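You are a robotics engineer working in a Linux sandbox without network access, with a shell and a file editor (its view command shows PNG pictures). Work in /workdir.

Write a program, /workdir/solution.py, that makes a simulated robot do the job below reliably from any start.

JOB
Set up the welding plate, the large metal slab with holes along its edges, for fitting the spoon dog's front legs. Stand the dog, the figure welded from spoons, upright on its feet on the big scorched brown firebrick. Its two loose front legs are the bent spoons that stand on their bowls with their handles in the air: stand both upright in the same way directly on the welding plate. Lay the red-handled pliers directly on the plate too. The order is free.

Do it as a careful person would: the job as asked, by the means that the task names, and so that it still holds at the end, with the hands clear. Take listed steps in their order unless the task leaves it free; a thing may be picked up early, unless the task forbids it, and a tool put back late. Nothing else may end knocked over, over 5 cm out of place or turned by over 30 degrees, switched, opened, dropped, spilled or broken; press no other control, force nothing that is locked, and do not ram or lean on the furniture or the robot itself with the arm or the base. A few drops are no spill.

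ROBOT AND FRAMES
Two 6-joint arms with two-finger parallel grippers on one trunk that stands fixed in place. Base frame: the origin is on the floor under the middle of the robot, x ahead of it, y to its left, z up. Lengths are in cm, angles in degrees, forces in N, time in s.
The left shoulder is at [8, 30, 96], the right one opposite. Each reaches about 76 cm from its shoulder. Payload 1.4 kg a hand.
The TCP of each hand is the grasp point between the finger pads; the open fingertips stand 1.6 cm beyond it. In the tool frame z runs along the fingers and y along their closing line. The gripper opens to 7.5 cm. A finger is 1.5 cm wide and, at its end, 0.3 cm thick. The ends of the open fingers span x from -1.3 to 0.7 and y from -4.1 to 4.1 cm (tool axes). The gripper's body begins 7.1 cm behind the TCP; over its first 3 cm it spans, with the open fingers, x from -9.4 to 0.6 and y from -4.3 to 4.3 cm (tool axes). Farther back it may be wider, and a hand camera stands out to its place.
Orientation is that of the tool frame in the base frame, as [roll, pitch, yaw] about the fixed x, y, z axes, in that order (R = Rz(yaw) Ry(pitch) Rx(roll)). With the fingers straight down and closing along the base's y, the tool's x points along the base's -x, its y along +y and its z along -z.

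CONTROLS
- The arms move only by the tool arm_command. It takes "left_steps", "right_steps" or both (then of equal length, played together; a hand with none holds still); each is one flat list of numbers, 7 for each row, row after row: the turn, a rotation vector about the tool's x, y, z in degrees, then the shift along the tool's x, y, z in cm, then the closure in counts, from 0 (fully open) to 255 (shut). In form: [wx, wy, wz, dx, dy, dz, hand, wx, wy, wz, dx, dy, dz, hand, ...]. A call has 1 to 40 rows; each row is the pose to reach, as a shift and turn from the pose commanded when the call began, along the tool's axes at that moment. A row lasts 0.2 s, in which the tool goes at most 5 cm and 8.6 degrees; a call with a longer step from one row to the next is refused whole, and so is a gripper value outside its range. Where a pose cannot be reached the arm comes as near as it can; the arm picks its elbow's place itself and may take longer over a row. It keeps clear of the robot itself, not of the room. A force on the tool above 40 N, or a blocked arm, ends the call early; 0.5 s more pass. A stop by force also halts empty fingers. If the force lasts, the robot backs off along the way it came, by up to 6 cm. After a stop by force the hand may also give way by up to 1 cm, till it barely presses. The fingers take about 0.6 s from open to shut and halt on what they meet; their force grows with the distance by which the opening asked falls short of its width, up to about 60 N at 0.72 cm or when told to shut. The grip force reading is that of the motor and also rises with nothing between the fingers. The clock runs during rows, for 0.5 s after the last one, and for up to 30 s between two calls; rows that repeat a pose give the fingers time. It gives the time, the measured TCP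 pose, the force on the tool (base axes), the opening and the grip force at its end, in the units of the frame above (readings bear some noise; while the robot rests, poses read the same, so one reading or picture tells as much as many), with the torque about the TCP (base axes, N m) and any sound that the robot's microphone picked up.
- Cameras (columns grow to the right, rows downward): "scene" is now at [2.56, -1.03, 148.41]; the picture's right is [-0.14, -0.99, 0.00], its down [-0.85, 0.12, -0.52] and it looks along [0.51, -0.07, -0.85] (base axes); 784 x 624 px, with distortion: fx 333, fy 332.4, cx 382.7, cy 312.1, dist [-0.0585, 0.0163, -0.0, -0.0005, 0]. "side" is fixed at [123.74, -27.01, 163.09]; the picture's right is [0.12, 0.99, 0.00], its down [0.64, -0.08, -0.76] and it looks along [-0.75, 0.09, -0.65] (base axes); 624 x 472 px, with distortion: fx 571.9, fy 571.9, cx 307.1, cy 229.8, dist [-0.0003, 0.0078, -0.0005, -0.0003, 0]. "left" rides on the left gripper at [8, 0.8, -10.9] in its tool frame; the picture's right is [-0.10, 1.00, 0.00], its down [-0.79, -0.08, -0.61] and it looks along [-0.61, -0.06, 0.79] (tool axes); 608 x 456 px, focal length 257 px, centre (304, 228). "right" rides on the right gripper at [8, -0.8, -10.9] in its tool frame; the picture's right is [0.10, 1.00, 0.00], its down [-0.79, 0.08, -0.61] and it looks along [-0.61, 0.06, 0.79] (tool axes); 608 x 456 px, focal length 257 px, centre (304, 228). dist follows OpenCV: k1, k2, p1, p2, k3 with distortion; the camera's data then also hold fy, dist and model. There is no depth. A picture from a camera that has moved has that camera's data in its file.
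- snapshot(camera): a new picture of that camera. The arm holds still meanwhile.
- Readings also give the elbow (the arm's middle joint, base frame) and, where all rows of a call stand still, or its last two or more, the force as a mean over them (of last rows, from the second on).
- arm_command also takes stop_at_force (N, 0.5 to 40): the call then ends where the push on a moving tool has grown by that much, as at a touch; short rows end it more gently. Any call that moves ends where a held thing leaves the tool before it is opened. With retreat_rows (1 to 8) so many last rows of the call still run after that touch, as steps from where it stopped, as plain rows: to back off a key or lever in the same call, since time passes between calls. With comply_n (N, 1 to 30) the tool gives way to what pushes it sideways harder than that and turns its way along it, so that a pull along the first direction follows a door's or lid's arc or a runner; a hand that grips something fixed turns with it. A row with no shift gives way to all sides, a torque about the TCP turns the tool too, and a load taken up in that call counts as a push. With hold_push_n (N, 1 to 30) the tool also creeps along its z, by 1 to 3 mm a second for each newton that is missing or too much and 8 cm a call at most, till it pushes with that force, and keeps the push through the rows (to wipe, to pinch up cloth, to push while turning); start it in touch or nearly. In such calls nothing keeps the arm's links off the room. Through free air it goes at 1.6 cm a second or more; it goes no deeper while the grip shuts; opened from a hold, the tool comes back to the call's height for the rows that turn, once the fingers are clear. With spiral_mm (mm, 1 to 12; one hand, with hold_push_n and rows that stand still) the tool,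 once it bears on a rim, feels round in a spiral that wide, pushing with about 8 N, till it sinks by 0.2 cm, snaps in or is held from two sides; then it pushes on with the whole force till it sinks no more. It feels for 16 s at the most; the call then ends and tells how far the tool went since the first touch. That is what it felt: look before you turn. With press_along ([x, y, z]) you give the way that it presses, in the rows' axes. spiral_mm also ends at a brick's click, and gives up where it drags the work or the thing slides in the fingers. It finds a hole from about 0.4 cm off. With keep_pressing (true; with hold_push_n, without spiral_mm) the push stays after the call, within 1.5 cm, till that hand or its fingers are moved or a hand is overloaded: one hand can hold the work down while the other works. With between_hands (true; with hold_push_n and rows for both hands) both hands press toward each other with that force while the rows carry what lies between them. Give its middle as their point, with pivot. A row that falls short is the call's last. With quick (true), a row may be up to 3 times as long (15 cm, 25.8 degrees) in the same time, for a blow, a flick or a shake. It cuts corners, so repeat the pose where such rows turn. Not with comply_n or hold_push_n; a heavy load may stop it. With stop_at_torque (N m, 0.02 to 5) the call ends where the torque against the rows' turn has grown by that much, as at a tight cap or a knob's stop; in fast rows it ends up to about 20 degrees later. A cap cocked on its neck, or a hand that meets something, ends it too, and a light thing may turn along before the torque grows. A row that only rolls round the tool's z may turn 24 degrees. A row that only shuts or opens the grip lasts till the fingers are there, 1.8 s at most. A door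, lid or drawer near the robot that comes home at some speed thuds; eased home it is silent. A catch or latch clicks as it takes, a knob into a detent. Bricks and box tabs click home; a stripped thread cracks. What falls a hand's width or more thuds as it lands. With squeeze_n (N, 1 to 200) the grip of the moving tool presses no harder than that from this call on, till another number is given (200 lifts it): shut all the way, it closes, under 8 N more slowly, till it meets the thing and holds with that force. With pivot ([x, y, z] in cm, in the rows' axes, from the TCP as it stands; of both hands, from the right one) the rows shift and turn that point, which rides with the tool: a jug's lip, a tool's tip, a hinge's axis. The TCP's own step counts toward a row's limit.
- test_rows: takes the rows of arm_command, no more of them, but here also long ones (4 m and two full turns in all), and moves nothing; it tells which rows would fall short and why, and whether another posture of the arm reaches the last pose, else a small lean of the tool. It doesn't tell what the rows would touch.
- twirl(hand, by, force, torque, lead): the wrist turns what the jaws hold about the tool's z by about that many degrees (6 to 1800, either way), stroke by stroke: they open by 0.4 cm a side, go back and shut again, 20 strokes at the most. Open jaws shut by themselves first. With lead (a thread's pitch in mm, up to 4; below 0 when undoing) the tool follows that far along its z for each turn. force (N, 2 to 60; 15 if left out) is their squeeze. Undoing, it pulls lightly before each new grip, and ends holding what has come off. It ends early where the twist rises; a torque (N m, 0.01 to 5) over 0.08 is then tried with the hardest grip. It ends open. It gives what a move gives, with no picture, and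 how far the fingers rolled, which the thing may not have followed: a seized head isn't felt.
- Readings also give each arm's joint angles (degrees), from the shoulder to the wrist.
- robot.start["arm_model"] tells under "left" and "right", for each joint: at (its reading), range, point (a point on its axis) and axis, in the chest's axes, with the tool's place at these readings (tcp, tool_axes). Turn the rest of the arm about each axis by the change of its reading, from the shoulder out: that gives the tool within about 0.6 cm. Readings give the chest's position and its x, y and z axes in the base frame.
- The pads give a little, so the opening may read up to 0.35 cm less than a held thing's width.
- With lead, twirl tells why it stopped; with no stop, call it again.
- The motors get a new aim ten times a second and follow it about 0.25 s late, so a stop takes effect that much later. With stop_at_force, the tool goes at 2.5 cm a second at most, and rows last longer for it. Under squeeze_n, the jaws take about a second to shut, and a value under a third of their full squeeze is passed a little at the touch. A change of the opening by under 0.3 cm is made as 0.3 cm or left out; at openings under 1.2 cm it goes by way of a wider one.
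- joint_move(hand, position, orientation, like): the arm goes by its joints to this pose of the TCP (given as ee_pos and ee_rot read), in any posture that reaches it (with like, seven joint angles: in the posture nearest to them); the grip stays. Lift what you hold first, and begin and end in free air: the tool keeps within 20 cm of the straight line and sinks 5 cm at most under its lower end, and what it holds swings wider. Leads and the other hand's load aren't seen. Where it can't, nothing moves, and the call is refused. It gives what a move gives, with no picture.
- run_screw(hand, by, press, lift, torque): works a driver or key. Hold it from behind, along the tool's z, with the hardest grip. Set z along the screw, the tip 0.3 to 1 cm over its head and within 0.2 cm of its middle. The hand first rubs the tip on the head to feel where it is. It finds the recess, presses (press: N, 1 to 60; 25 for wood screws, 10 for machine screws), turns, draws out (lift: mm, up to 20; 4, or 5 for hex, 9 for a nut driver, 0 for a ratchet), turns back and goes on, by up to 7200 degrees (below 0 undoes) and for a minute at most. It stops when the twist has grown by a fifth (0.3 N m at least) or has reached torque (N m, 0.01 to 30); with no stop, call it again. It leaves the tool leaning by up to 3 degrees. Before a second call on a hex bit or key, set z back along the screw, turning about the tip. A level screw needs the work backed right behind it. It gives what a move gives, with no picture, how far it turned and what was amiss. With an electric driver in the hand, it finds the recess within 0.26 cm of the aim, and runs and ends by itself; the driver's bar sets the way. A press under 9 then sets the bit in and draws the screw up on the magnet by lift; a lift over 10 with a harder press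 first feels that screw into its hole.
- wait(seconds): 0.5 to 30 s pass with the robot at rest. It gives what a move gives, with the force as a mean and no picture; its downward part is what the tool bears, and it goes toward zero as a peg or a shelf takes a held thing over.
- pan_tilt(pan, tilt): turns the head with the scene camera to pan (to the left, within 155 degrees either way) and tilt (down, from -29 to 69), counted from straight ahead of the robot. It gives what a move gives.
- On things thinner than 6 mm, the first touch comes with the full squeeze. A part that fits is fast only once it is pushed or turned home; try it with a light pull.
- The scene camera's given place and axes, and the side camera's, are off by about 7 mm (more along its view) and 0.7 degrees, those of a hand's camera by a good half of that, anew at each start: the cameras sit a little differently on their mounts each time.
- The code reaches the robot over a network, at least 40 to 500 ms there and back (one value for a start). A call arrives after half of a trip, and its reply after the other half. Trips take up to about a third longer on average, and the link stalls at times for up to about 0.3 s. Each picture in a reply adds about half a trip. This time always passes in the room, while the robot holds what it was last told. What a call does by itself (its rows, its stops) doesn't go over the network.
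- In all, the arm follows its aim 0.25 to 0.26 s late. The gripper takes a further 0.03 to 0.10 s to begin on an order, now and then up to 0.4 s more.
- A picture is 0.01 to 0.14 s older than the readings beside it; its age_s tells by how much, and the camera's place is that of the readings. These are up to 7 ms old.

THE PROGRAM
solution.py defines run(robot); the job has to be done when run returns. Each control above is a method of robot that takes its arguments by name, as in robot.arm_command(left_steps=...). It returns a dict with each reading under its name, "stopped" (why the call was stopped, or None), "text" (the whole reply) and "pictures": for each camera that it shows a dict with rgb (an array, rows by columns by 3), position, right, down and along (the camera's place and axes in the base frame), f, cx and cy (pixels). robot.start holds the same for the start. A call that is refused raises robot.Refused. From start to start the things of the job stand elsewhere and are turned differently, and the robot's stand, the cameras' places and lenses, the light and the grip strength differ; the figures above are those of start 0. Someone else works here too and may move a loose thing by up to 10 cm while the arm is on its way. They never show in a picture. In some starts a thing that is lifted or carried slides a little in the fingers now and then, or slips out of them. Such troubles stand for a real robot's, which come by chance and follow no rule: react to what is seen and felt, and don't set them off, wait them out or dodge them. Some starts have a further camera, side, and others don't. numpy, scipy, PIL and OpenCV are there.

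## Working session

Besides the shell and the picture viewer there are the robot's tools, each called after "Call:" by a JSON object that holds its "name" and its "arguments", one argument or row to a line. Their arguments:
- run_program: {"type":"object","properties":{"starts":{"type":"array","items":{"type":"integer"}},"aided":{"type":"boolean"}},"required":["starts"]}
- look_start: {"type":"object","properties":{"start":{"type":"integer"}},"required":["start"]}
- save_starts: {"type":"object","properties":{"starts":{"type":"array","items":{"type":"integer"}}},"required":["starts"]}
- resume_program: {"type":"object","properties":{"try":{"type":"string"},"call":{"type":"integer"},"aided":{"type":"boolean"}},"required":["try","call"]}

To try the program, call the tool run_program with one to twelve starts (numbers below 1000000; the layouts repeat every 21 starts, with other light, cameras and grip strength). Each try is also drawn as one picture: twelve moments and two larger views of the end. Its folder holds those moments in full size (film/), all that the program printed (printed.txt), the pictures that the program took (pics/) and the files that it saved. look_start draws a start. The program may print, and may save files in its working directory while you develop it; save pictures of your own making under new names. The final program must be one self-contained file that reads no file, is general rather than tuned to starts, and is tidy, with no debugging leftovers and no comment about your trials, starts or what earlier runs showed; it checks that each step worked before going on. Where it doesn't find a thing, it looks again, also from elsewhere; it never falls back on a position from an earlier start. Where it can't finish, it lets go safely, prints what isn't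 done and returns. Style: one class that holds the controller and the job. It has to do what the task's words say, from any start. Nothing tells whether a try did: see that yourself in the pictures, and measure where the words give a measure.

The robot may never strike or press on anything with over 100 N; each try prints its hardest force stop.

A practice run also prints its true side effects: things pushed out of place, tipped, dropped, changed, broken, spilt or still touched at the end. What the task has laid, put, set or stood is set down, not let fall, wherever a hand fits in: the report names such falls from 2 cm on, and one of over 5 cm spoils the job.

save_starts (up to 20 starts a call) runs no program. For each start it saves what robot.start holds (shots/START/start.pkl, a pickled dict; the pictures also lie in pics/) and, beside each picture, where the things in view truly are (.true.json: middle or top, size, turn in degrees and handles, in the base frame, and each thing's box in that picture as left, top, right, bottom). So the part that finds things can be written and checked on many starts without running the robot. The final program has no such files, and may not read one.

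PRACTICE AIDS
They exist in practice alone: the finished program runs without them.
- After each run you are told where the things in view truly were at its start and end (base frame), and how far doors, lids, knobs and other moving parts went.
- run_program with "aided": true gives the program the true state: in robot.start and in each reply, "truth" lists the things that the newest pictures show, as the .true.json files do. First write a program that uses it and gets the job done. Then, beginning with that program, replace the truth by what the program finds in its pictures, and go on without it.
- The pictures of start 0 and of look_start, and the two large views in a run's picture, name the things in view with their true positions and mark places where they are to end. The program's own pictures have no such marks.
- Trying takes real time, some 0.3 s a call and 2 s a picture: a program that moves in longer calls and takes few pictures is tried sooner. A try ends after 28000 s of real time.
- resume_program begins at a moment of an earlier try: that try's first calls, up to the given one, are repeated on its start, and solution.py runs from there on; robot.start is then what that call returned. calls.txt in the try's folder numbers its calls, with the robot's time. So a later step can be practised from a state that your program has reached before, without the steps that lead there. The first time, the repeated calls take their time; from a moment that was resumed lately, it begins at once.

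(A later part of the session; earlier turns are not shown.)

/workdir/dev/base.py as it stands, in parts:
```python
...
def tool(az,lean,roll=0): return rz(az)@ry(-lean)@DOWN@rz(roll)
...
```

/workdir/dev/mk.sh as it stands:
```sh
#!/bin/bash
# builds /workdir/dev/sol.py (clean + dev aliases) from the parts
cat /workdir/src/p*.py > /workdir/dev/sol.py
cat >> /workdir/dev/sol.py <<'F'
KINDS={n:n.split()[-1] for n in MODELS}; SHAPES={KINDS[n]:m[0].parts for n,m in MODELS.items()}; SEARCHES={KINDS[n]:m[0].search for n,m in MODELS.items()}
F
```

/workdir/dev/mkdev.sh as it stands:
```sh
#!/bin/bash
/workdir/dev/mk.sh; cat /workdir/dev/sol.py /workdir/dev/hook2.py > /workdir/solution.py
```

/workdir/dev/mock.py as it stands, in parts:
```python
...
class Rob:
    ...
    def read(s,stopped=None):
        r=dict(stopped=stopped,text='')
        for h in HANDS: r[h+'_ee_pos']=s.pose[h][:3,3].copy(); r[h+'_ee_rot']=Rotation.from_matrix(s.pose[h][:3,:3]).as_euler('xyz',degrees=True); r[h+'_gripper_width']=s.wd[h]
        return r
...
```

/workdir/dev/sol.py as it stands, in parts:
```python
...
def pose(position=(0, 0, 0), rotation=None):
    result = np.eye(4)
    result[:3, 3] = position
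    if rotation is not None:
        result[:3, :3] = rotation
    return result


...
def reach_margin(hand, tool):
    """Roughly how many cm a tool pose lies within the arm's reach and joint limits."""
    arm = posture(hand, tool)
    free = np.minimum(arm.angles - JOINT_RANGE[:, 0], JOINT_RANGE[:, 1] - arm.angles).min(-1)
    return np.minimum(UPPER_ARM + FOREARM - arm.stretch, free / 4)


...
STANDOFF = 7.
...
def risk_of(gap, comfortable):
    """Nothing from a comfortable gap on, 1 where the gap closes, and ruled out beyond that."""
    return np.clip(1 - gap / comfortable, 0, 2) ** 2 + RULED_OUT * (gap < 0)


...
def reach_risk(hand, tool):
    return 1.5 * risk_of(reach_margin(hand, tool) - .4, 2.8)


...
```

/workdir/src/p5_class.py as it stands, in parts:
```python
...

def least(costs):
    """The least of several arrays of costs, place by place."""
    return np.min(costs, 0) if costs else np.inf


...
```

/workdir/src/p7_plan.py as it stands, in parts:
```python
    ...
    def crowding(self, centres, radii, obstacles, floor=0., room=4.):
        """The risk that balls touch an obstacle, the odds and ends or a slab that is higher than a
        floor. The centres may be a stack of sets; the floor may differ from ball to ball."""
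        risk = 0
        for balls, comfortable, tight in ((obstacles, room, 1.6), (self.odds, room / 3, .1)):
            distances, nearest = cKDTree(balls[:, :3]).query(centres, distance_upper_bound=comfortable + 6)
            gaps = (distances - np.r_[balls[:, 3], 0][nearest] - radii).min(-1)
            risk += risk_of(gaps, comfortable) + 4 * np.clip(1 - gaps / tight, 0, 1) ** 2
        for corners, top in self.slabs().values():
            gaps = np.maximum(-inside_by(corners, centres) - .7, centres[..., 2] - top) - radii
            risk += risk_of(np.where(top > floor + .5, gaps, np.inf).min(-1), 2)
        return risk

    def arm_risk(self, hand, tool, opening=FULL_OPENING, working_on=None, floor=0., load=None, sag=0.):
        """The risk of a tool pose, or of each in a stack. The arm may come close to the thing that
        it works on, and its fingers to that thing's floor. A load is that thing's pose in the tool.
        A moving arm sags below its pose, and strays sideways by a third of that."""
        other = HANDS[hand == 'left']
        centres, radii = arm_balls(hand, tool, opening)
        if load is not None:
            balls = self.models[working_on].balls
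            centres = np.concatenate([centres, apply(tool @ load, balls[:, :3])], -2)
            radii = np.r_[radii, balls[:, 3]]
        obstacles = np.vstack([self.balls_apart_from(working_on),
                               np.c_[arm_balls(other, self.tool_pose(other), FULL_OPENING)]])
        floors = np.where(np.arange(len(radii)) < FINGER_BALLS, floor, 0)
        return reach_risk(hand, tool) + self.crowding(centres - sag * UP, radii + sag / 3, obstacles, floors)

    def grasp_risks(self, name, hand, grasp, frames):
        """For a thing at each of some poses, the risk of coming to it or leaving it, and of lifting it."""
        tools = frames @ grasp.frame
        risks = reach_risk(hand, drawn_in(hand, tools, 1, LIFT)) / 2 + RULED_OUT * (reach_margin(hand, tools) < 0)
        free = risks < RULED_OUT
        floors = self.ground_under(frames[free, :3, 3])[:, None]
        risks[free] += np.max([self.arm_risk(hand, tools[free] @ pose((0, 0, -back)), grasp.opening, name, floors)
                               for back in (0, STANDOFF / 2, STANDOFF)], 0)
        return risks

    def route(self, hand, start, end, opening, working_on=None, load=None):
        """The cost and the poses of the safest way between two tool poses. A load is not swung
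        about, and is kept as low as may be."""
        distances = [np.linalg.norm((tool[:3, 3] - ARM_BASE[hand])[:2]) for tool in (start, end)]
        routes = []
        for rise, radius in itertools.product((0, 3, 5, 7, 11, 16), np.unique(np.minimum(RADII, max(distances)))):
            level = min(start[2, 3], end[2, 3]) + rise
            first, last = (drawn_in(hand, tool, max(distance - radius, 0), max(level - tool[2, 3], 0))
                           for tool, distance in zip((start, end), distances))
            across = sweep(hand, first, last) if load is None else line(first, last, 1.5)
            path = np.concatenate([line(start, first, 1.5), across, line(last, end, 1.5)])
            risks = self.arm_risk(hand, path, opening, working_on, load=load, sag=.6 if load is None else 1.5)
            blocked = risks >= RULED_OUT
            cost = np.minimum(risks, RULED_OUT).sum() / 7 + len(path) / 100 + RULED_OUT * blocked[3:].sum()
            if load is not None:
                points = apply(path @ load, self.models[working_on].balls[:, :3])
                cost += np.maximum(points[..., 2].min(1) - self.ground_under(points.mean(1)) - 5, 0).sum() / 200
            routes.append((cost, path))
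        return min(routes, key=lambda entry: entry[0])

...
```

```bash
cd /workdir; python - <<'E'
p='src/p7_plan.py'; s=open(p).read()
s=s.replace('''        """The risk of a tool pose, or of each in a stack. The arm may come close to the thing that
        it works on, and its fingers to that thing's floor. A load is that thing's pose in the tool.
        A moving arm sags below its pose, and strays sideways by a third of that."""''','''        """The risk of a collision at a tool pose, or at each in a stack. The arm may come close to the
        thing that it works on, and its fingers to that thing's floor. A load is that thing's pose in
        the tool. A moving arm sags below its pose, and strays sideways by a third of that."""''')
s=s.replace("return reach_risk(hand, tool) + self.crowding(centres - sag","return self.crowding(centres - sag")
s=s.replace('''        risks[free] += np.max([self.arm_risk(hand, tools[free] @ pose((0, 0, -back)), grasp.opening, name, floors)
                               for back in (0, STANDOFF / 2, STANDOFF)], 0)
''','''        stages = [tools[free] @ pose((0, 0, -back)) for back in (0, STANDOFF / 2, STANDOFF)]
        risks[free] += np.max([reach_risk(hand, stage) + self.arm_risk(hand, stage, grasp.opening, name, floors)
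                               for stage in stages], 0)
''')
s=s.replace('''            risks = self.arm_risk(hand, path, opening, working_on, load=load, sag=.6 if load is None else 1.5)
''','''            risks = risk_of(reach_margin(hand, path) - .4, 1.8) + self.arm_risk(
                hand, path, opening, working_on, load=load, sag=.6 if load is None else 1.5)
''')
open(p,'w').write(s)
E
cd dev; ./mk.sh; export OMP_NUM_THREADS=1 OPENBLAS_NUM_THREADS=1; (python g2.py 0 9 10 4 5 1 > /tmp/a.txt &  python g2.py 14 20 11 13 6 18 > /tmp/b.txt; wait); cat /tmp/a.txt /tmp/b.txt
```

```text
0 dogR 1.4(58,-8) e3.3/13.2 L11.5/4.7 h95 | firR 2.7(53,-36) e3.9/9.0 L1.9/4.7<pose 5/41 ball 36 cla [42.  9. 91.]> h95 | secL 3.9(45,-19) e3.9/12.6 L4.2/1.4{brick pose 36/41 ball 42 [ 42.6 -10.8  90.6]} h93 | secR 0.9(44,-50) e3.4/12.1 L6.5/4.7 h93 | pliL 2.6(44,-24) e4.6/5.7 L3.5/2.4 h95 [] 52s
9 dogR 2.6(53,-3) e3.1/15.6 L12.0/4.7 h95 | firR 3.9(45,-17) e3.9/5.1 L2.2/4.7 h95 | firR 0.6(55,-35) e3.4/13.3 L6.3/4.7 h93 | secL 3.6(39,-13) e3.6/14.5 L4.0/1.5{brick pose 35/39 ball 41 [36.9 -5.7 90.2]} h91 | secR 0.9(40,-42) e3.4/12.1 L9.4/4.7 h93 | pliL 2.0(40,-20) e5.7/6.7 L5.0/4.0 h95 [] 62s
10 dogR 1.4(53,-8) e3.1/15.6 L11.9/4.7 h95 | firL 3.4(41,-19) e3.9/11.6 L4.0/4.1 h95 | firR 0.8(53,-39) e3.4/12.1 L6.9/4.2 h93 | secR 4.2(40,-44) e4.0/5.6 L4.2/5.3 h99 | pliL 2.2(41,-23) e4.4/6.7 L3.0/1.9{brick pose 35/38 ball 49 [ 39.  -12.1  92.5]} h95 [] 47s
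4 dogR 1.6(64,-8) e3.5/12.9 L9.4/4.7 h95 | firL 3.9(49,-17) e2.2/12.9 L3.7/3.2 h95 | firR 1.0(52,-42) e3.4/11.6 L9.4/3.9 h93 | secL 4.7(49,-17) e3.9/12.6 L5.4/1.9{brick pose 37/40 ball 42 [ 48.5 -11.8  92. ]} h99 | secR 0.8(59,-29) e3.4/11.6 L6.9/4.2 h93 | pliL 2.8(49,-23) e4.6/5.8 L3.6/3.2 h95 [] 46s
5 dogR 1.4(58,-8) e3.3/13.2 L11.5/4.7 h95 | firL 3.9(45,-19) e1.8/12.9<pose 25/26 ball 1 sec [48. 20. 96.]> L3.1/4.2 h95 | firR 0.9(46,-42) e3.4/12.1 L5.7/4.7 h93 | secL 4.0(45,-19) e3.9/10.1 L4.2/1.4{brick pose 37/42 ball 42 [ 42.6 -10.8  90.6]} h93 | secR 0.8(58,-32) e3.4/12.1 L6.1/4.7 h93 | pliL 2.5(44,-24) e4.6/5.7 L3.5/2.4 h95 [] 48s
1 dogR 1.5(58,-12) e3.3/13.2 L11.2/4.7 h95 | firR 2.4(52,-45) e3.5/9.3 L2.6/4.7 h95 | secL 3.9(51,1) e3.4/14.1 L4.7/4.1 h91 | secR 1.9(61,-32) e3.6/9.5 L2.6/3.3 h95 | pliL 3.7(43,-27) e4.6/5.8 L2.4/3.0 h95 [] 45s
14 dogR 1.4(58,-8) e3.3/13.2 L11.5/4.7 h95 | firR 4.4(47,-29) e3.8/5.1 L2.6/4.7 h95 | secL 4.2(45,-17) e3.9/10.1 L2.6/2.6 h95 | secR 1.0(52,-42) e3.4/12.1 L5.4/3.5 h93 | pliL 4.7(41,-23) e4.5/6.4 L3.7/4.0 h95 [] 54s
20 dogR 1.5(53,-12) e3.1/15.6 L11.7/4.7 h95 | firR 2.2(43,-45) e2.9/11.6 L3.3/4.7 h95 | secR 3.2(56,-44) e3.9/9.7 L2.8/5.3 h99 | pliL 2.8(38,-29) e4.6/6.7 L2.4/4.2 h95 [] 47s
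11 dogR 1.7(62,-3) e3.5/10.9 L11.3/4.7 h95 | firL 3.9(49,-15) e2.5/12.9 L3.0/4.7 h95 | firR 0.8(58,-35) e3.4/10.3 L7.3/4.7 h93 | secL 5.4(49,-13) e3.7/11.5 L1.8/2.1<pose 14/51 ball 42 cla [47. 16. 92.]> h91 | secR 0.9(49,-47) e3.4/10.1 L9.1/4.7 h93 | pliL 2.5(49,-20) e4.6/5.7 L2.5/4.2 h95 [] 43s
13 dogR 1.6(64,-8) e3.5/12.9 L9.5/4.7 h95 | firL 4.5(53,5) e3.2/13.8 L2.5/3.6 h91 | firR 2.0(59,-35) e3.8/7.3 L2.6/4.7 h95 | secL 4.1(55,9) e3.6/12.5 L4.1/4.7 h91 | secR 2.1(50,-45) e3.9/7.3 L3.9/2.7 h93 | pliL 2.8(49,-23) e4.6/5.8 L3.6/3.2 h95 [] 47s
6 dogR 1.6(58,-3) e3.3/13.2 L11.7/4.7 h95 | firL 4.2(45,-15) e3.8/12.1 L1.7/4.7<pose 2/30 ball 41 cla [42. 16. 92.]> h95 | firR 1.0(49,-39) e3.4/11.3 L7.0/4.7 h93 | secL 3.5(45,-17) e3.9/12.6 L2.9/2.6 h91 | secR 0.9(59,-29) e3.4/12.1 L4.2/3.9 h93 | pliL 2.2(46,-18) e4.5/6.2 L3.6/2.3 h95 [] 47s
18 dogR 1.7(62,-3) e3.5/10.9 L11.3/4.7 h95 | firL 4.4(49,-15) e3.8/12.9 L2.3/4.7 h95 | firR 0.9(56,-35) e3.4/11.6 L6.9/4.7 h93 | secL 4.4(49,-15) e3.8/11.0 L7.4/2.7 h93 | secR 1.2(49,-47) e3.4/11.6 L6.4/4.7 h93 | pliL 2.5(49,-20) e4.6/5.7 L2.5/4.2 h95 [] 47s
```

```bash
cd /workdir; python - <<'E'
p='src/p7_plan.py'; s=open(p).read()
s=s.replace('''            gaps = (distances - np.r_[balls[:, 3], 0][nearest] - radii).min(-1)
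            risk += risk_of(gaps, comfortable) + 4 * np.clip(1 - gaps / tight, 0, 1) ** 2
''','''            risk += contact_risk((distances - np.r_[balls[:, 3], 0][nearest] - radii).min(-1), comfortable, tight)
''')
s=s.replace("risk += risk_of(np.where(top > floor + .5, gaps, np.inf).min(-1), 2)","risk += contact_risk(np.where(top > floor + .5, gaps, np.inf).min(-1), 2, .9)")
open(p,'w').write(s)
p='src/p5_class.py'; s=open(p).read()
s=s.replace('''def least(costs):''','''def contact_risk(gap, comfortable, tight):
    """The risk of a gap to something solid, which rises steeply once the gap gets tight."""
    return risk_of(gap, comfortable) + 4 * np.clip(1 - gap / tight, 0, 1) ** 2


def least(costs):''')
open(p,'w').write(s)
E
cd dev; ./mk.sh; export OMP_NUM_THREADS=1 OPENBLAS_NUM_THREADS=1; (python g2.py 0 9 4 2 > /tmp/a.txt &  python g2.py 14 11 13 15 > /tmp/b.txt; wait); cat /tmp/a.txt /tmp/b.txt
```

```text
0 dogR 1.4(58,-8) e3.3/13.2 L11.5/4.7 h95 | firR 2.8(53,-36) e3.9/9.0 L1.9/4.7<pose 5/41 ball 36 cla [42.  9. 91.]> h95 | secL 4.3(45,-19) e3.9/12.6 L5.4/2.8 h99 | secR 0.9(44,-48) e3.4/12.1 L6.3/4.7 h93 | pliL 2.7(44,-24) e4.6/5.7 L3.5/2.4 h95 [] 46s
9 dogR 2.7(53,-3) e3.1/15.6 L12.0/4.7 h95 | firL 5.2(39,-11) e3.3/10.8 L3.1/1.9{brick pose 32/35 ball 40 [38.2 -6.5 92.2]} h99 | firR 0.8(55,-35) e3.4/12.1 L8.5/3.6 h93 | secL 3.9(41,-13) e3.9/10.1 L2.8/3.2 h95 | secR 0.9(40,-42) e3.4/12.1 L7.6/4.7 h93 | pliL 2.2(40,-20) e5.7/6.7 L5.0/4.0 h95 [] 61s
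4 dogR 1.6(64,-8) e3.5/12.9 L9.4/4.7 h95 | firL 3.9(49,-17) e2.2/12.9 L3.7/3.2 h95 | firR 1.0(53,-41) e3.4/11.6 L9.4/3.9 h93 | secL 4.8(49,-17) e3.9/12.6 L5.4/1.9{brick pose 37/40 ball 42 [ 48.5 -11.8  92. ]} h99 | secR 0.9(62,-27) e3.6/9.5 L7.1/3.9 h93 | pliL 2.9(49,-23) e4.6/5.8 L3.6/3.2 h95 [] 46s
2 dogR 1.6(58,-3) e3.3/13.2 L11.7/4.7 h95 | firL 3.5(45,-13) e3.6/11.8 L5.3/3.2 h95 | firR 0.9(49,-39) e3.4/12.1 L7.1/4.7 h93 | secL 3.6(45,-17) e3.9/12.1 L3.3/2.5 h91 | secR 1.0(59,-29) e3.4/12.1 L5.9/4.7 h93 | pliL 2.3(46,-18) e4.5/6.2 L3.6/2.3 h95 [] 52s
14 dogR 1.4(58,-8) e3.3/13.2 L11.5/4.7 h95 | firL 4.7(45,-19) e2.3/11.7 L2.9/2.8 h95 | firR 0.6(49,-38) e3.4/11.3 L5.8/4.7 h93 | secL 4.1(45,-17) e3.9/10.1 L2.6/2.6 h95 | secR 0.9(62,-29) e3.6/12.0 L6.5/3.7 h93 | pliL 3.0(44,-23) e4.6/5.7 L2.3/3.0 h95 [] 55s
11 dogR 1.8(62,-3) e3.5/10.9 L11.3/4.7 h95 | firL 4.0(49,-15) e2.5/12.9 L3.0/4.7 h95 | firR 0.9(53,-38) e3.4/10.3 L7.3/4.7 h93 | secL 5.5(49,-13) e3.7/11.5 L1.8/2.1<pose 14/51 ball 42 cla [47. 16. 92.]> h91 | secR 0.9(64,-26) e3.6/9.5 L5.3/4.2 h93 | pliL 2.6(49,-20) e4.6/5.7 L2.5/4.2 h95 [] 44s
13 dogR 1.6(64,-8) e3.5/12.9 L9.5/4.7 h95 | firL 4.5(53,5) e3.2/13.8 L2.5/3.6 h91 | firR 2.6(50,-45) e3.9/7.3 L2.6/2.7 h93 | secL 4.2(55,7) e3.6/12.5 L4.0/4.7 h91 | secR 1.6(65,-27) e3.9/7.1 L2.7/4.2 h95 | pliL 2.9(49,-23) e4.6/5.8 L3.6/3.2 h95 [] 48s
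15 dogR 1.6(58,-3) e3.3/13.2 L11.5/4.7 h95 | firL 3.5(45,-15) e2.8/12.5 L3.3/4.0 h95 | firR 1.0(55,-36) e3.4/11.3 L6.5/4.7 h93 | secL 3.8(45,-15) e3.9/10.7 L2.7/2.1 h91 | secR 0.9(44,-45) e3.4/12.1 L8.5/4.7 h93 | pliL 2.3(46,-18) e4.5/6.2 L3.6/2.3 h95 [] 46s
```

```bash
cd /workdir/dev; export OMP_NUM_THREADS=1 OPENBLAS_NUM_THREADS=1; ./mkdev.sh; timeout 500 python mock.py 0 2>&1 | tail -3 | cut -c1-600
```

```text
dogR 1.4[58,-8,90 y-120 az-57>-25 l55 r9.8/5.2] firR 2.8[54,-36,87 y100 az14>16 l55 r3.6/16.2] secL 4.3[45,-19,87 y-120 az-5>-36 l55 r11.2/3.3] secR 0.8[44,-47,87 y-100 az-23>-23 l36 r11.5/14.2] pliL 2.7[44,-24,87 y-90 az-61>-61 l46 r9.1/3.7] calls 92
```

Call:
{"name": "run_program", "arguments": {
  "starts": [107,119,113,114,115],
  "aided": true
}}

```text
start 107: the program ran to its end; ended at 479 s after 226 calls; force stops 0; side effects: none; picture: runs/020_start107/film.png
truly, at the start (base frame, cm): spoon dog middle [58.6, -22.2, 96.2], turned -152.0 degrees; scorched firebrick middle [56.9, -3.2, 88.5], turned -90.0 degrees; bent spoon leg middle [51.0, 16.6, 91.1], turned 104.0 degrees; welding plate middle [53.8, -25.3, 86.0], turned -90.0 degrees; bent spoon leg middle [46.7, 27.8, 91.1], turned 33.0 degrees; pliers middle [58.2, 23.9, 85.8], turned -90.0 degrees; teaspoon middle [46.5, 41.0, 85.4], turned -90.0 degrees; earth clamp middle [41.3, 9.6, 86.2], turned -90.0 degrees; earth clamp lever middle [41.3, 10.0, 89.8], turned to -1.0 degrees (shut 0.0, open 22.0); teaspoon middle [54.9, 38.5, 85.4], turned -93.0 degrees; spoon handle middle [49.1, 52.5, 85.4], turned to 0.0 degrees (shut 0.0, open 90.0); teaspoon middle [59.7, 38.0, 85.4], turned -86.0 degrees; spoon handle middle [54.2, 51.5, 85.4], turned to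 0.0 degrees (shut 0.0, open 90.0); steel shim middle [43.6, -1.0, 87.3], turned -98.0 degrees; top bench drawer middle [58.0, 30.2, 71.5], slid to 0.0 (shut 0.0, open 38.0); spoon handle offcut middle [45.4, -0.5, 87.5], turned -112.0 degrees
truly, at the end (base frame, cm): spoon dog middle [60.9, 1.6, 99.2], turned -109.0 degrees; scorched firebrick middle [56.9, -3.2, 88.5], turned -90.0 degrees; bent spoon leg middle [44.1, -45.8, 93.1], turned 76.0 degrees; welding plate middle [53.8, -25.3, 86.0], turned -90.0 degrees; bent spoon leg middle [55.1, -37.0, 93.1], turned 37.0 degrees; pliers middle [41.6, -16.7, 87.8], turned -98.0 degrees; teaspoon middle [46.5, 41.0, 85.4], turned -90.0 degrees; teaspoon middle [54.9, 38.5, 85.4], turned -93.0 degrees; spoon handle middle [49.1, 52.5, 85.4], turned to 0.0 degrees (shut 0.0, open 90.0); white firebrick middle [58.9, -51.1, 88.4], turned -90.0 degrees; teaspoon middle [59.7, 38.0, 85.4], turned -86.0 degrees; spoon handle middle [54.2, 51.5, 85.4], turned to 0.0 degrees (shut 0.0, open 90.0); earth clamp lever middle [41.3, 10.0, 89.8], turned to -1.0 degrees (shut 0.0, open 22.0); earth clamp middle [41.3, 9.6, 86.2], turned -90.0 degrees; spoon handle middle [59.8, 51.5, 85.4], turned to 0.0 degrees (shut 0.0, open 90.0); tablespoon middle [49.0, 63.4, 85.5], turned -89.0 degrees
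truly, parts that move: earth clamp lever turns from 0 (shut) to 22 (open) degrees: -1 at the start, -1 to -1 on the way, -1 at the end; spoon handle turns from 0 (shut) to 90 (open) degrees: 0 at the start, 0 to 0 on the way, 0 at the end; spoon handle turns from 0 (shut) to 90 (open) degrees: 0 at the start, 0 to 0 on the way, 0 at the end; top bench drawer slides from 0 (shut) to 380 (open) mm: 0 at the start, 0 to 0 on the way, 0 at the end; spoon handle turns from 0 (shut) to 90 (open) degrees: 0 at the start, 0 to 0 on the way, 0 at the end; torch trigger slides from 0 (shut) to 5 (open) mm: -0 at the start, -0 to -0 on the way, -0 at the end

start 119: the program ran to its end; ended at 515 s after 227 calls; force stops 0; side effects: none; picture: runs/020_start119/film.png
truly, at the start (base frame, cm): spoon dog middle [58.6, -27.2, 96.2], turned -152.0 degrees; scorched firebrick middle [56.9, -8.2, 88.5], turned -90.0 degrees; bent spoon leg middle [50.3, 11.5, 91.1], turned -11.0 degrees; welding plate middle [53.8, -30.3, 86.0], turned -90.0 degrees; bent spoon leg middle [47.9, 21.7, 91.1], turned -80.0 degrees; pliers middle [58.2, 18.9, 85.8], turned -90.0 degrees; teaspoon middle [46.5, 36.0, 85.4], turned -90.0 degrees; teaspoon middle [54.9, 33.5, 85.4], turned -93.0 degrees; spoon handle middle [49.1, 47.5, 85.4], turned to 0.0 degrees (shut 0.0, open 90.0); teaspoon middle [59.7, 33.0, 85.4], turned -86.0 degrees; spoon handle middle [54.2, 46.5, 85.4], turned to 0.0 degrees (shut 0.0, open 90.0); earth clamp middle [41.3, 4.6, 86.2], turned -90.0 degrees; earth clamp lever middle [41.3, 5.0, 89.8], turned to -1.0 degrees (shut 0.0, open 22.0); top bench drawer middle [58.0, 25.2, 71.5], slid to 0.0 (shut 0.0, open 38.0); spoon handle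 middle [59.8, 46.5, 85.4], turned to 0.0 degrees (shut 0.0, open 90.0); steel shim middle [43.6, -6.0, 87.3], turned -98.0 degrees
truly, at the end (base frame, cm): spoon dog middle [60.3, -3.8, 99.1], turned -106.0 degrees; scorched firebrick middle [56.9, -8.2, 88.5], turned -90.0 degrees; bent spoon leg middle [60.0, -28.4, 93.1], turned 69.0 degrees; welding plate middle [53.8, -30.3, 86.0], turned -90.0 degrees; bent spoon leg middle [51.8, -39.6, 93.1], turned -118.0 degrees; pliers middle [44.2, -24.4, 87.8], turned -92.0 degrees; teaspoon middle [46.5, 36.0, 85.4], turned -90.0 degrees; spoon handle middle [49.1, 47.5, 85.4], turned to 0.0 degrees (shut 0.0, open 90.0); teaspoon middle [54.9, 33.5, 85.4], turned -93.0 degrees; spoon handle middle [54.2, 46.5, 85.4], turned to 0.0 degrees (shut 0.0, open 90.0); white firebrick middle [58.9, -56.1, 88.4], turned -90.0 degrees; teaspoon middle [59.7, 33.0, 85.4], turned -86.0 degrees; tablespoon middle [49.0, 58.4, 85.5], turned -89.0 degrees; spoon handle middle [59.8, 46.5, 85.4], turned to 0.0 degrees (shut 0.0, open 90.0); tablespoon middle [54.6, 57.4, 85.5], turned -92.0 degrees; earth clamp lever middle [41.3, 5.0, 89.8], turned to -1.0 degrees (shut 0.0, open 22.0)
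truly, parts that move: spoon handle turns from 0 (shut) to 90 (open) degrees: 0 at the start, 0 to 0 on the way, 0 at the end; spoon handle turns from 0 (shut) to 90 (open) degrees: 0 at the start, 0 to 0 on the way, 0 at the end; earth clamp lever turns from 0 (shut) to 22 (open) degrees: -1 at the start, -1 to -1 on the way, -1 at the end; top bench drawer slides from 0 (shut) to 380 (open) mm: 0 at the start, 0 to 0 on the way, 0 at the end; spoon handle turns from 0 (shut) to 90 (open) degrees: 0 at the start, 0 to 0 on the way, 0 at the end; torch trigger slides from 0 (shut) to 5 (open) mm: -0 at the start, -0 to -0 on the way, -0 at the end; spoon handle turns from 0 (shut) to 90 (open) degrees: 0 at the start, 0 to 0 on the way, 0 at the end

start 113: the program ran to its end; ended at 414 s after 193 calls; force stops 0; side effects: none; picture: runs/020_start113/film.png
truly, at the start (base frame, cm): spoon dog middle [58.6, -27.2, 96.2], turned -152.0 degrees; scorched firebrick middle [56.9, -8.2, 88.5], turned -90.0 degrees; bent spoon leg middle [49.9, 13.6, 91.1], turned -5.0 degrees; welding plate middle [53.8, -30.3, 86.0], turned -90.0 degrees; bent spoon leg middle [49.8, 21.6, 91.1], turned -151.0 degrees; pliers middle [58.2, 18.9, 85.8], turned -90.0 degrees; teaspoon middle [46.5, 36.0, 85.4], turned -90.0 degrees; teaspoon middle [54.9, 33.5, 85.4], turned -93.0 degrees; spoon handle middle [49.1, 47.5, 85.4], turned to 0.0 degrees (shut 0.0, open 90.0); teaspoon middle [59.7, 33.0, 85.4], turned -86.0 degrees; spoon handle middle [54.2, 46.5, 85.4], turned to 0.0 degrees (shut 0.0, open 90.0); earth clamp middle [41.3, 4.6, 86.2], turned -90.0 degrees; earth clamp lever middle [41.3, 5.0, 89.8], turned to -1.0 degrees (shut 0.0,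 open 22.0); top bench drawer middle [58.0, 25.2, 71.5], slid to 0.0 (shut 0.0, open 38.0); spoon handle middle [59.8, 46.5, 85.4], turned to 0.0 degrees (shut 0.0, open 90.0); steel shim middle [43.6, -6.0, 87.3], turned -98.0 degrees
truly, at the end (base frame, cm): spoon dog middle [61.7, -3.7, 99.1], turned -128.0 degrees; scorched firebrick middle [56.9, -8.2, 88.5], turned -90.0 degrees; bent spoon leg middle [45.5, -45.7, 93.1], turned -70.0 degrees; welding plate middle [53.8, -30.3, 86.0], turned -90.0 degrees; bent spoon leg middle [55.8, -38.0, 93.1], turned -118.0 degrees; pliers middle [42.9, -23.2, 87.8], turned -87.0 degrees; teaspoon middle [46.5, 36.0, 85.4], turned -90.0 degrees; spoon handle middle [49.1, 47.5, 85.4], turned to 0.0 degrees (shut 0.0, open 90.0); teaspoon middle [54.9, 33.5, 85.4], turned -93.0 degrees; spoon handle middle [54.2, 46.5, 85.4], turned to 0.0 degrees (shut 0.0, open 90.0); white firebrick middle [58.9, -56.1, 88.4], turned -90.0 degrees; teaspoon middle [59.7, 33.0, 85.4], turned -86.0 degrees; tablespoon middle [49.0, 58.4, 85.5], turned -89.0 degrees; spoon handle middle [59.8, 46.5, 85.4], turned to 0.0 degrees (shut 0.0, open 90.0); tablespoon middle [54.6, 57.4, 85.5], turned -92.0 degrees; earth clamp lever middle [41.3, 5.0, 89.8], turned to -1.0 degrees (shut 0.0, open 22.0)
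truly, parts that move: spoon handle turns from 0 (shut) to 90 (open) degrees: 0 at the start, 0 to 0 on the way, 0 at the end; spoon handle turns from 0 (shut) to 90 (open) degrees: 0 at the start, 0 to 0 on the way, 0 at the end; earth clamp lever turns from 0 (shut) to 22 (open) degrees: -1 at the start, -1.1 to -1 on the way, -1 at the end; top bench drawer slides from 0 (shut) to 380 (open) mm: 0 at the start, 0 to 0 on the way, 0 at the end; spoon handle turns from 0 (shut) to 90 (open) degrees: 0 at the start, 0 to 0 on the way, 0 at the end; torch trigger slides from 0 (shut) to 5 (open) mm: -0 at the start, -0 to -0 on the way, -0 at the end; spoon handle turns from 0 (shut) to 90 (open) degrees: 0 at the start, 0 to 0 on the way, 0 at the end

start 114: the program ran to its end; ended at 464 s after 190 calls; force stops 0; side effects: none; picture: runs/020_start114/film.png
truly, at the start (base frame, cm): spoon dog middle [53.6, -22.2, 96.2], turned -152.0 degrees; scorched firebrick middle [51.9, -3.2, 88.5], turned -90.0 degrees; bent spoon leg middle [45.0, 17.2, 91.1], turned -26.0 degrees; welding plate middle [48.8, -25.3, 86.0], turned -90.0 degrees; bent spoon leg middle [42.9, 26.7, 91.1], turned -80.0 degrees; pliers middle [53.2, 23.9, 85.8], turned -90.0 degrees; teaspoon middle [41.5, 41.0, 85.4], turned -90.0 degrees; earth clamp middle [36.3, 9.6, 86.2], turned -90.0 degrees; earth clamp lever middle [36.3, 10.0, 89.8], turned to -1.0 degrees (shut 0.0, open 22.0); teaspoon middle [49.9, 38.5, 85.4], turned -93.0 degrees; steel shim middle [38.6, -1.0, 87.3], turned -98.0 degrees; teaspoon middle [54.7, 38.0, 85.4], turned -86.0 degrees; spoon handle offcut middle [40.4, -0.5, 87.5], turned -112.0 degrees; spoon handle middle [44.1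, 52.5, 85.4], turned to 0.0 degrees (shut 0.0, open 90.0); top bench drawer middle [53.0, 30.2, 71.5], slid to 0.0 (shut 0.0, open 38.0); spoon handle middle [49.2, 51.5, 85.4], turned to 0.0 degrees (shut 0.0, open 90.0)
truly, at the end (base frame, cm): spoon dog middle [54.9, 0.9, 99.1], turned -108.0 degrees; scorched firebrick middle [51.9, -3.2, 88.5], turned -90.0 degrees; bent spoon leg middle [39.1, -43.7, 93.1], turned -71.0 degrees; welding plate middle [48.8, -25.3, 86.0], turned -90.0 degrees; bent spoon leg middle [57.0, -34.9, 93.1], turned -100.0 degrees; pliers middle [38.2, -18.1, 87.8], turned -104.0 degrees; teaspoon middle [41.5, 41.0, 85.4], turned -90.0 degrees; teaspoon middle [49.9, 38.5, 85.4], turned -93.0 degrees; white firebrick middle [53.9, -51.1, 88.4], turned -90.0 degrees; teaspoon middle [54.7, 38.0, 85.4], turned -86.0 degrees; spoon handle middle [44.1, 52.5, 85.4], turned to 0.0 degrees (shut 0.0, open 90.0); spoon handle middle [49.2, 51.5, 85.4], turned to 0.0 degrees (shut 0.0, open 90.0); earth clamp lever middle [36.3, 10.0, 89.8], turned to -1.0 degrees (shut 0.0, open 22.0); spoon handle middle [54.8, 51.5, 85.4], turned to 0.0 degrees (shut 0.0, open 90.0); earth clamp middle [36.3, 9.6, 86.2], turned -90.0 degrees; torch trigger middle [64.6, 39.7, 86.4], slid to -0.0 (shut 0.0, open 0.5)
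truly, parts that move: earth clamp lever turns from 0 (shut) to 22 (open) degrees: -1 at the start, -1.1 to -1 on the way, -1 at the end; spoon handle turns from 0 (shut) to 90 (open) degrees: 0 at the start, 0 to 0 on the way, 0 at the end; top bench drawer slides from 0 (shut) to 380 (open) mm: 0 at the start, 0 to 0 on the way, 0 at the end; spoon handle turns from 0 (shut) to 90 (open) degrees: 0 at the start, 0 to 0 on the way, 0 at the end; spoon handle turns from 0 (shut) to 90 (open) degrees: 0 at the start, 0 to 0 on the way, 0 at the end; torch trigger slides from 0 (shut) to 5 (open) mm: -0 at the start, -0 to -0 on the way, -0 at the end; spoon handle turns from 0 (shut) to 90 (open) degrees: 0 at the start, 0 to 0 on the way, 0 at the end

start 115: the program ran to its end; ended at 513 s after 226 calls; force stops 0; side effects: none; picture: runs/020_start115/film.png
truly, at the start (base frame, cm): spoon dog middle [53.6, -27.2, 96.2], turned -152.0 degrees; scorched firebrick middle [51.9, -8.2, 88.5], turned -90.0 degrees; bent spoon leg middle [47.6, 14.5, 91.1], turned -110.0 degrees; welding plate middle [48.8, -30.3, 86.0], turned -90.0 degrees; bent spoon leg middle [42.4, 24.2, 91.1], turned -30.0 degrees; pliers middle [53.2, 18.9, 85.8], turned -90.0 degrees; teaspoon middle [41.5, 36.0, 85.4], turned -90.0 degrees; teaspoon middle [49.9, 33.5, 85.4], turned -93.0 degrees; steel shim middle [38.6, -6.0, 87.3], turned -98.0 degrees; spoon handle offcut middle [40.4, -5.5, 87.5], turned -112.0 degrees; spoon handle middle [44.1, 47.5, 85.4], turned to 0.0 degrees (shut 0.0, open 90.0); teaspoon middle [54.7, 33.0, 85.4], turned -86.0 degrees; spoon handle middle [49.2, 46.5, 85.4], turned to 0.0 degrees (shut 0.0, open 90.0); earth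 clamp middle [36.3, 4.6, 86.2], turned -90.0 degrees; earth clamp lever middle [36.3, 5.0, 89.8], turned to -1.0 degrees (shut 0.0, open 22.0); top bench drawer middle [53.0, 25.2, 71.5], slid to 0.0 (shut 0.0, open 38.0)
truly, at the end (base frame, cm): spoon dog middle [55.1, -3.5, 99.1], turned -108.0 degrees; scorched firebrick middle [51.9, -8.2, 88.5], turned -90.0 degrees; bent spoon leg middle [58.7, -33.2, 93.1], turned -100.0 degrees; welding plate middle [48.8, -30.3, 86.0], turned -90.0 degrees; bent spoon leg middle [48.2, -40.8, 93.1], turned -80.0 degrees; pliers middle [38.5, -24.5, 87.8], turned -85.0 degrees; teaspoon middle [41.5, 36.0, 85.4], turned -90.0 degrees; spoon handle middle [44.1, 47.5, 85.4], turned to 0.0 degrees (shut 0.0, open 90.0); teaspoon middle [49.9, 33.5, 85.4], turned -93.0 degrees; spoon handle middle [49.2, 46.5, 85.4], turned to 0.0 degrees (shut 0.0, open 90.0); white firebrick middle [53.9, -56.1, 88.4], turned -90.0 degrees; teaspoon middle [54.7, 33.0, 85.4], turned -86.0 degrees; spoon handle middle [54.8, 46.5, 85.4], turned to 0.0 degrees (shut 0.0, open 90.0); tablespoon middle [44.0, 58.4, 85.5], turned -89.0 degrees; tablespoon middle [49.6, 57.4, 85.5], turned -92.0 degrees; earth clamp lever middle [36.3, 5.0, 89.8], turned to -1.0 degrees (shut 0.0, open 22.0)
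truly, parts that move: spoon handle turns from 0 (shut) to 90 (open) degrees: 0 at the start, 0 to 0 on the way, 0 at the end; spoon handle turns from 0 (shut) to 90 (open) degrees: 0 at the start, 0 to 0 on the way, 0 at the end; earth clamp lever turns from 0 (shut) to 22 (open) degrees: -1 at the start, -1.1 to -1 on the way, -1 at the end; top bench drawer slides from 0 (shut) to 380 (open) mm: 0 at the start, 0 to 0 on the way, 0 at the end; spoon handle turns from 0 (shut) to 90 (open) degrees: 0 at the start, 0 to 0 on the way, 0 at the end; torch trigger slides from 0 (shut) to 5 (open) mm: -0 at the start, -0 to -0 on the way, -0 at the end; spoon handle turns from 0 (shut) to 90 (open) degrees: 0 at the start, 0 to 0 on the way, 0 at the end
```

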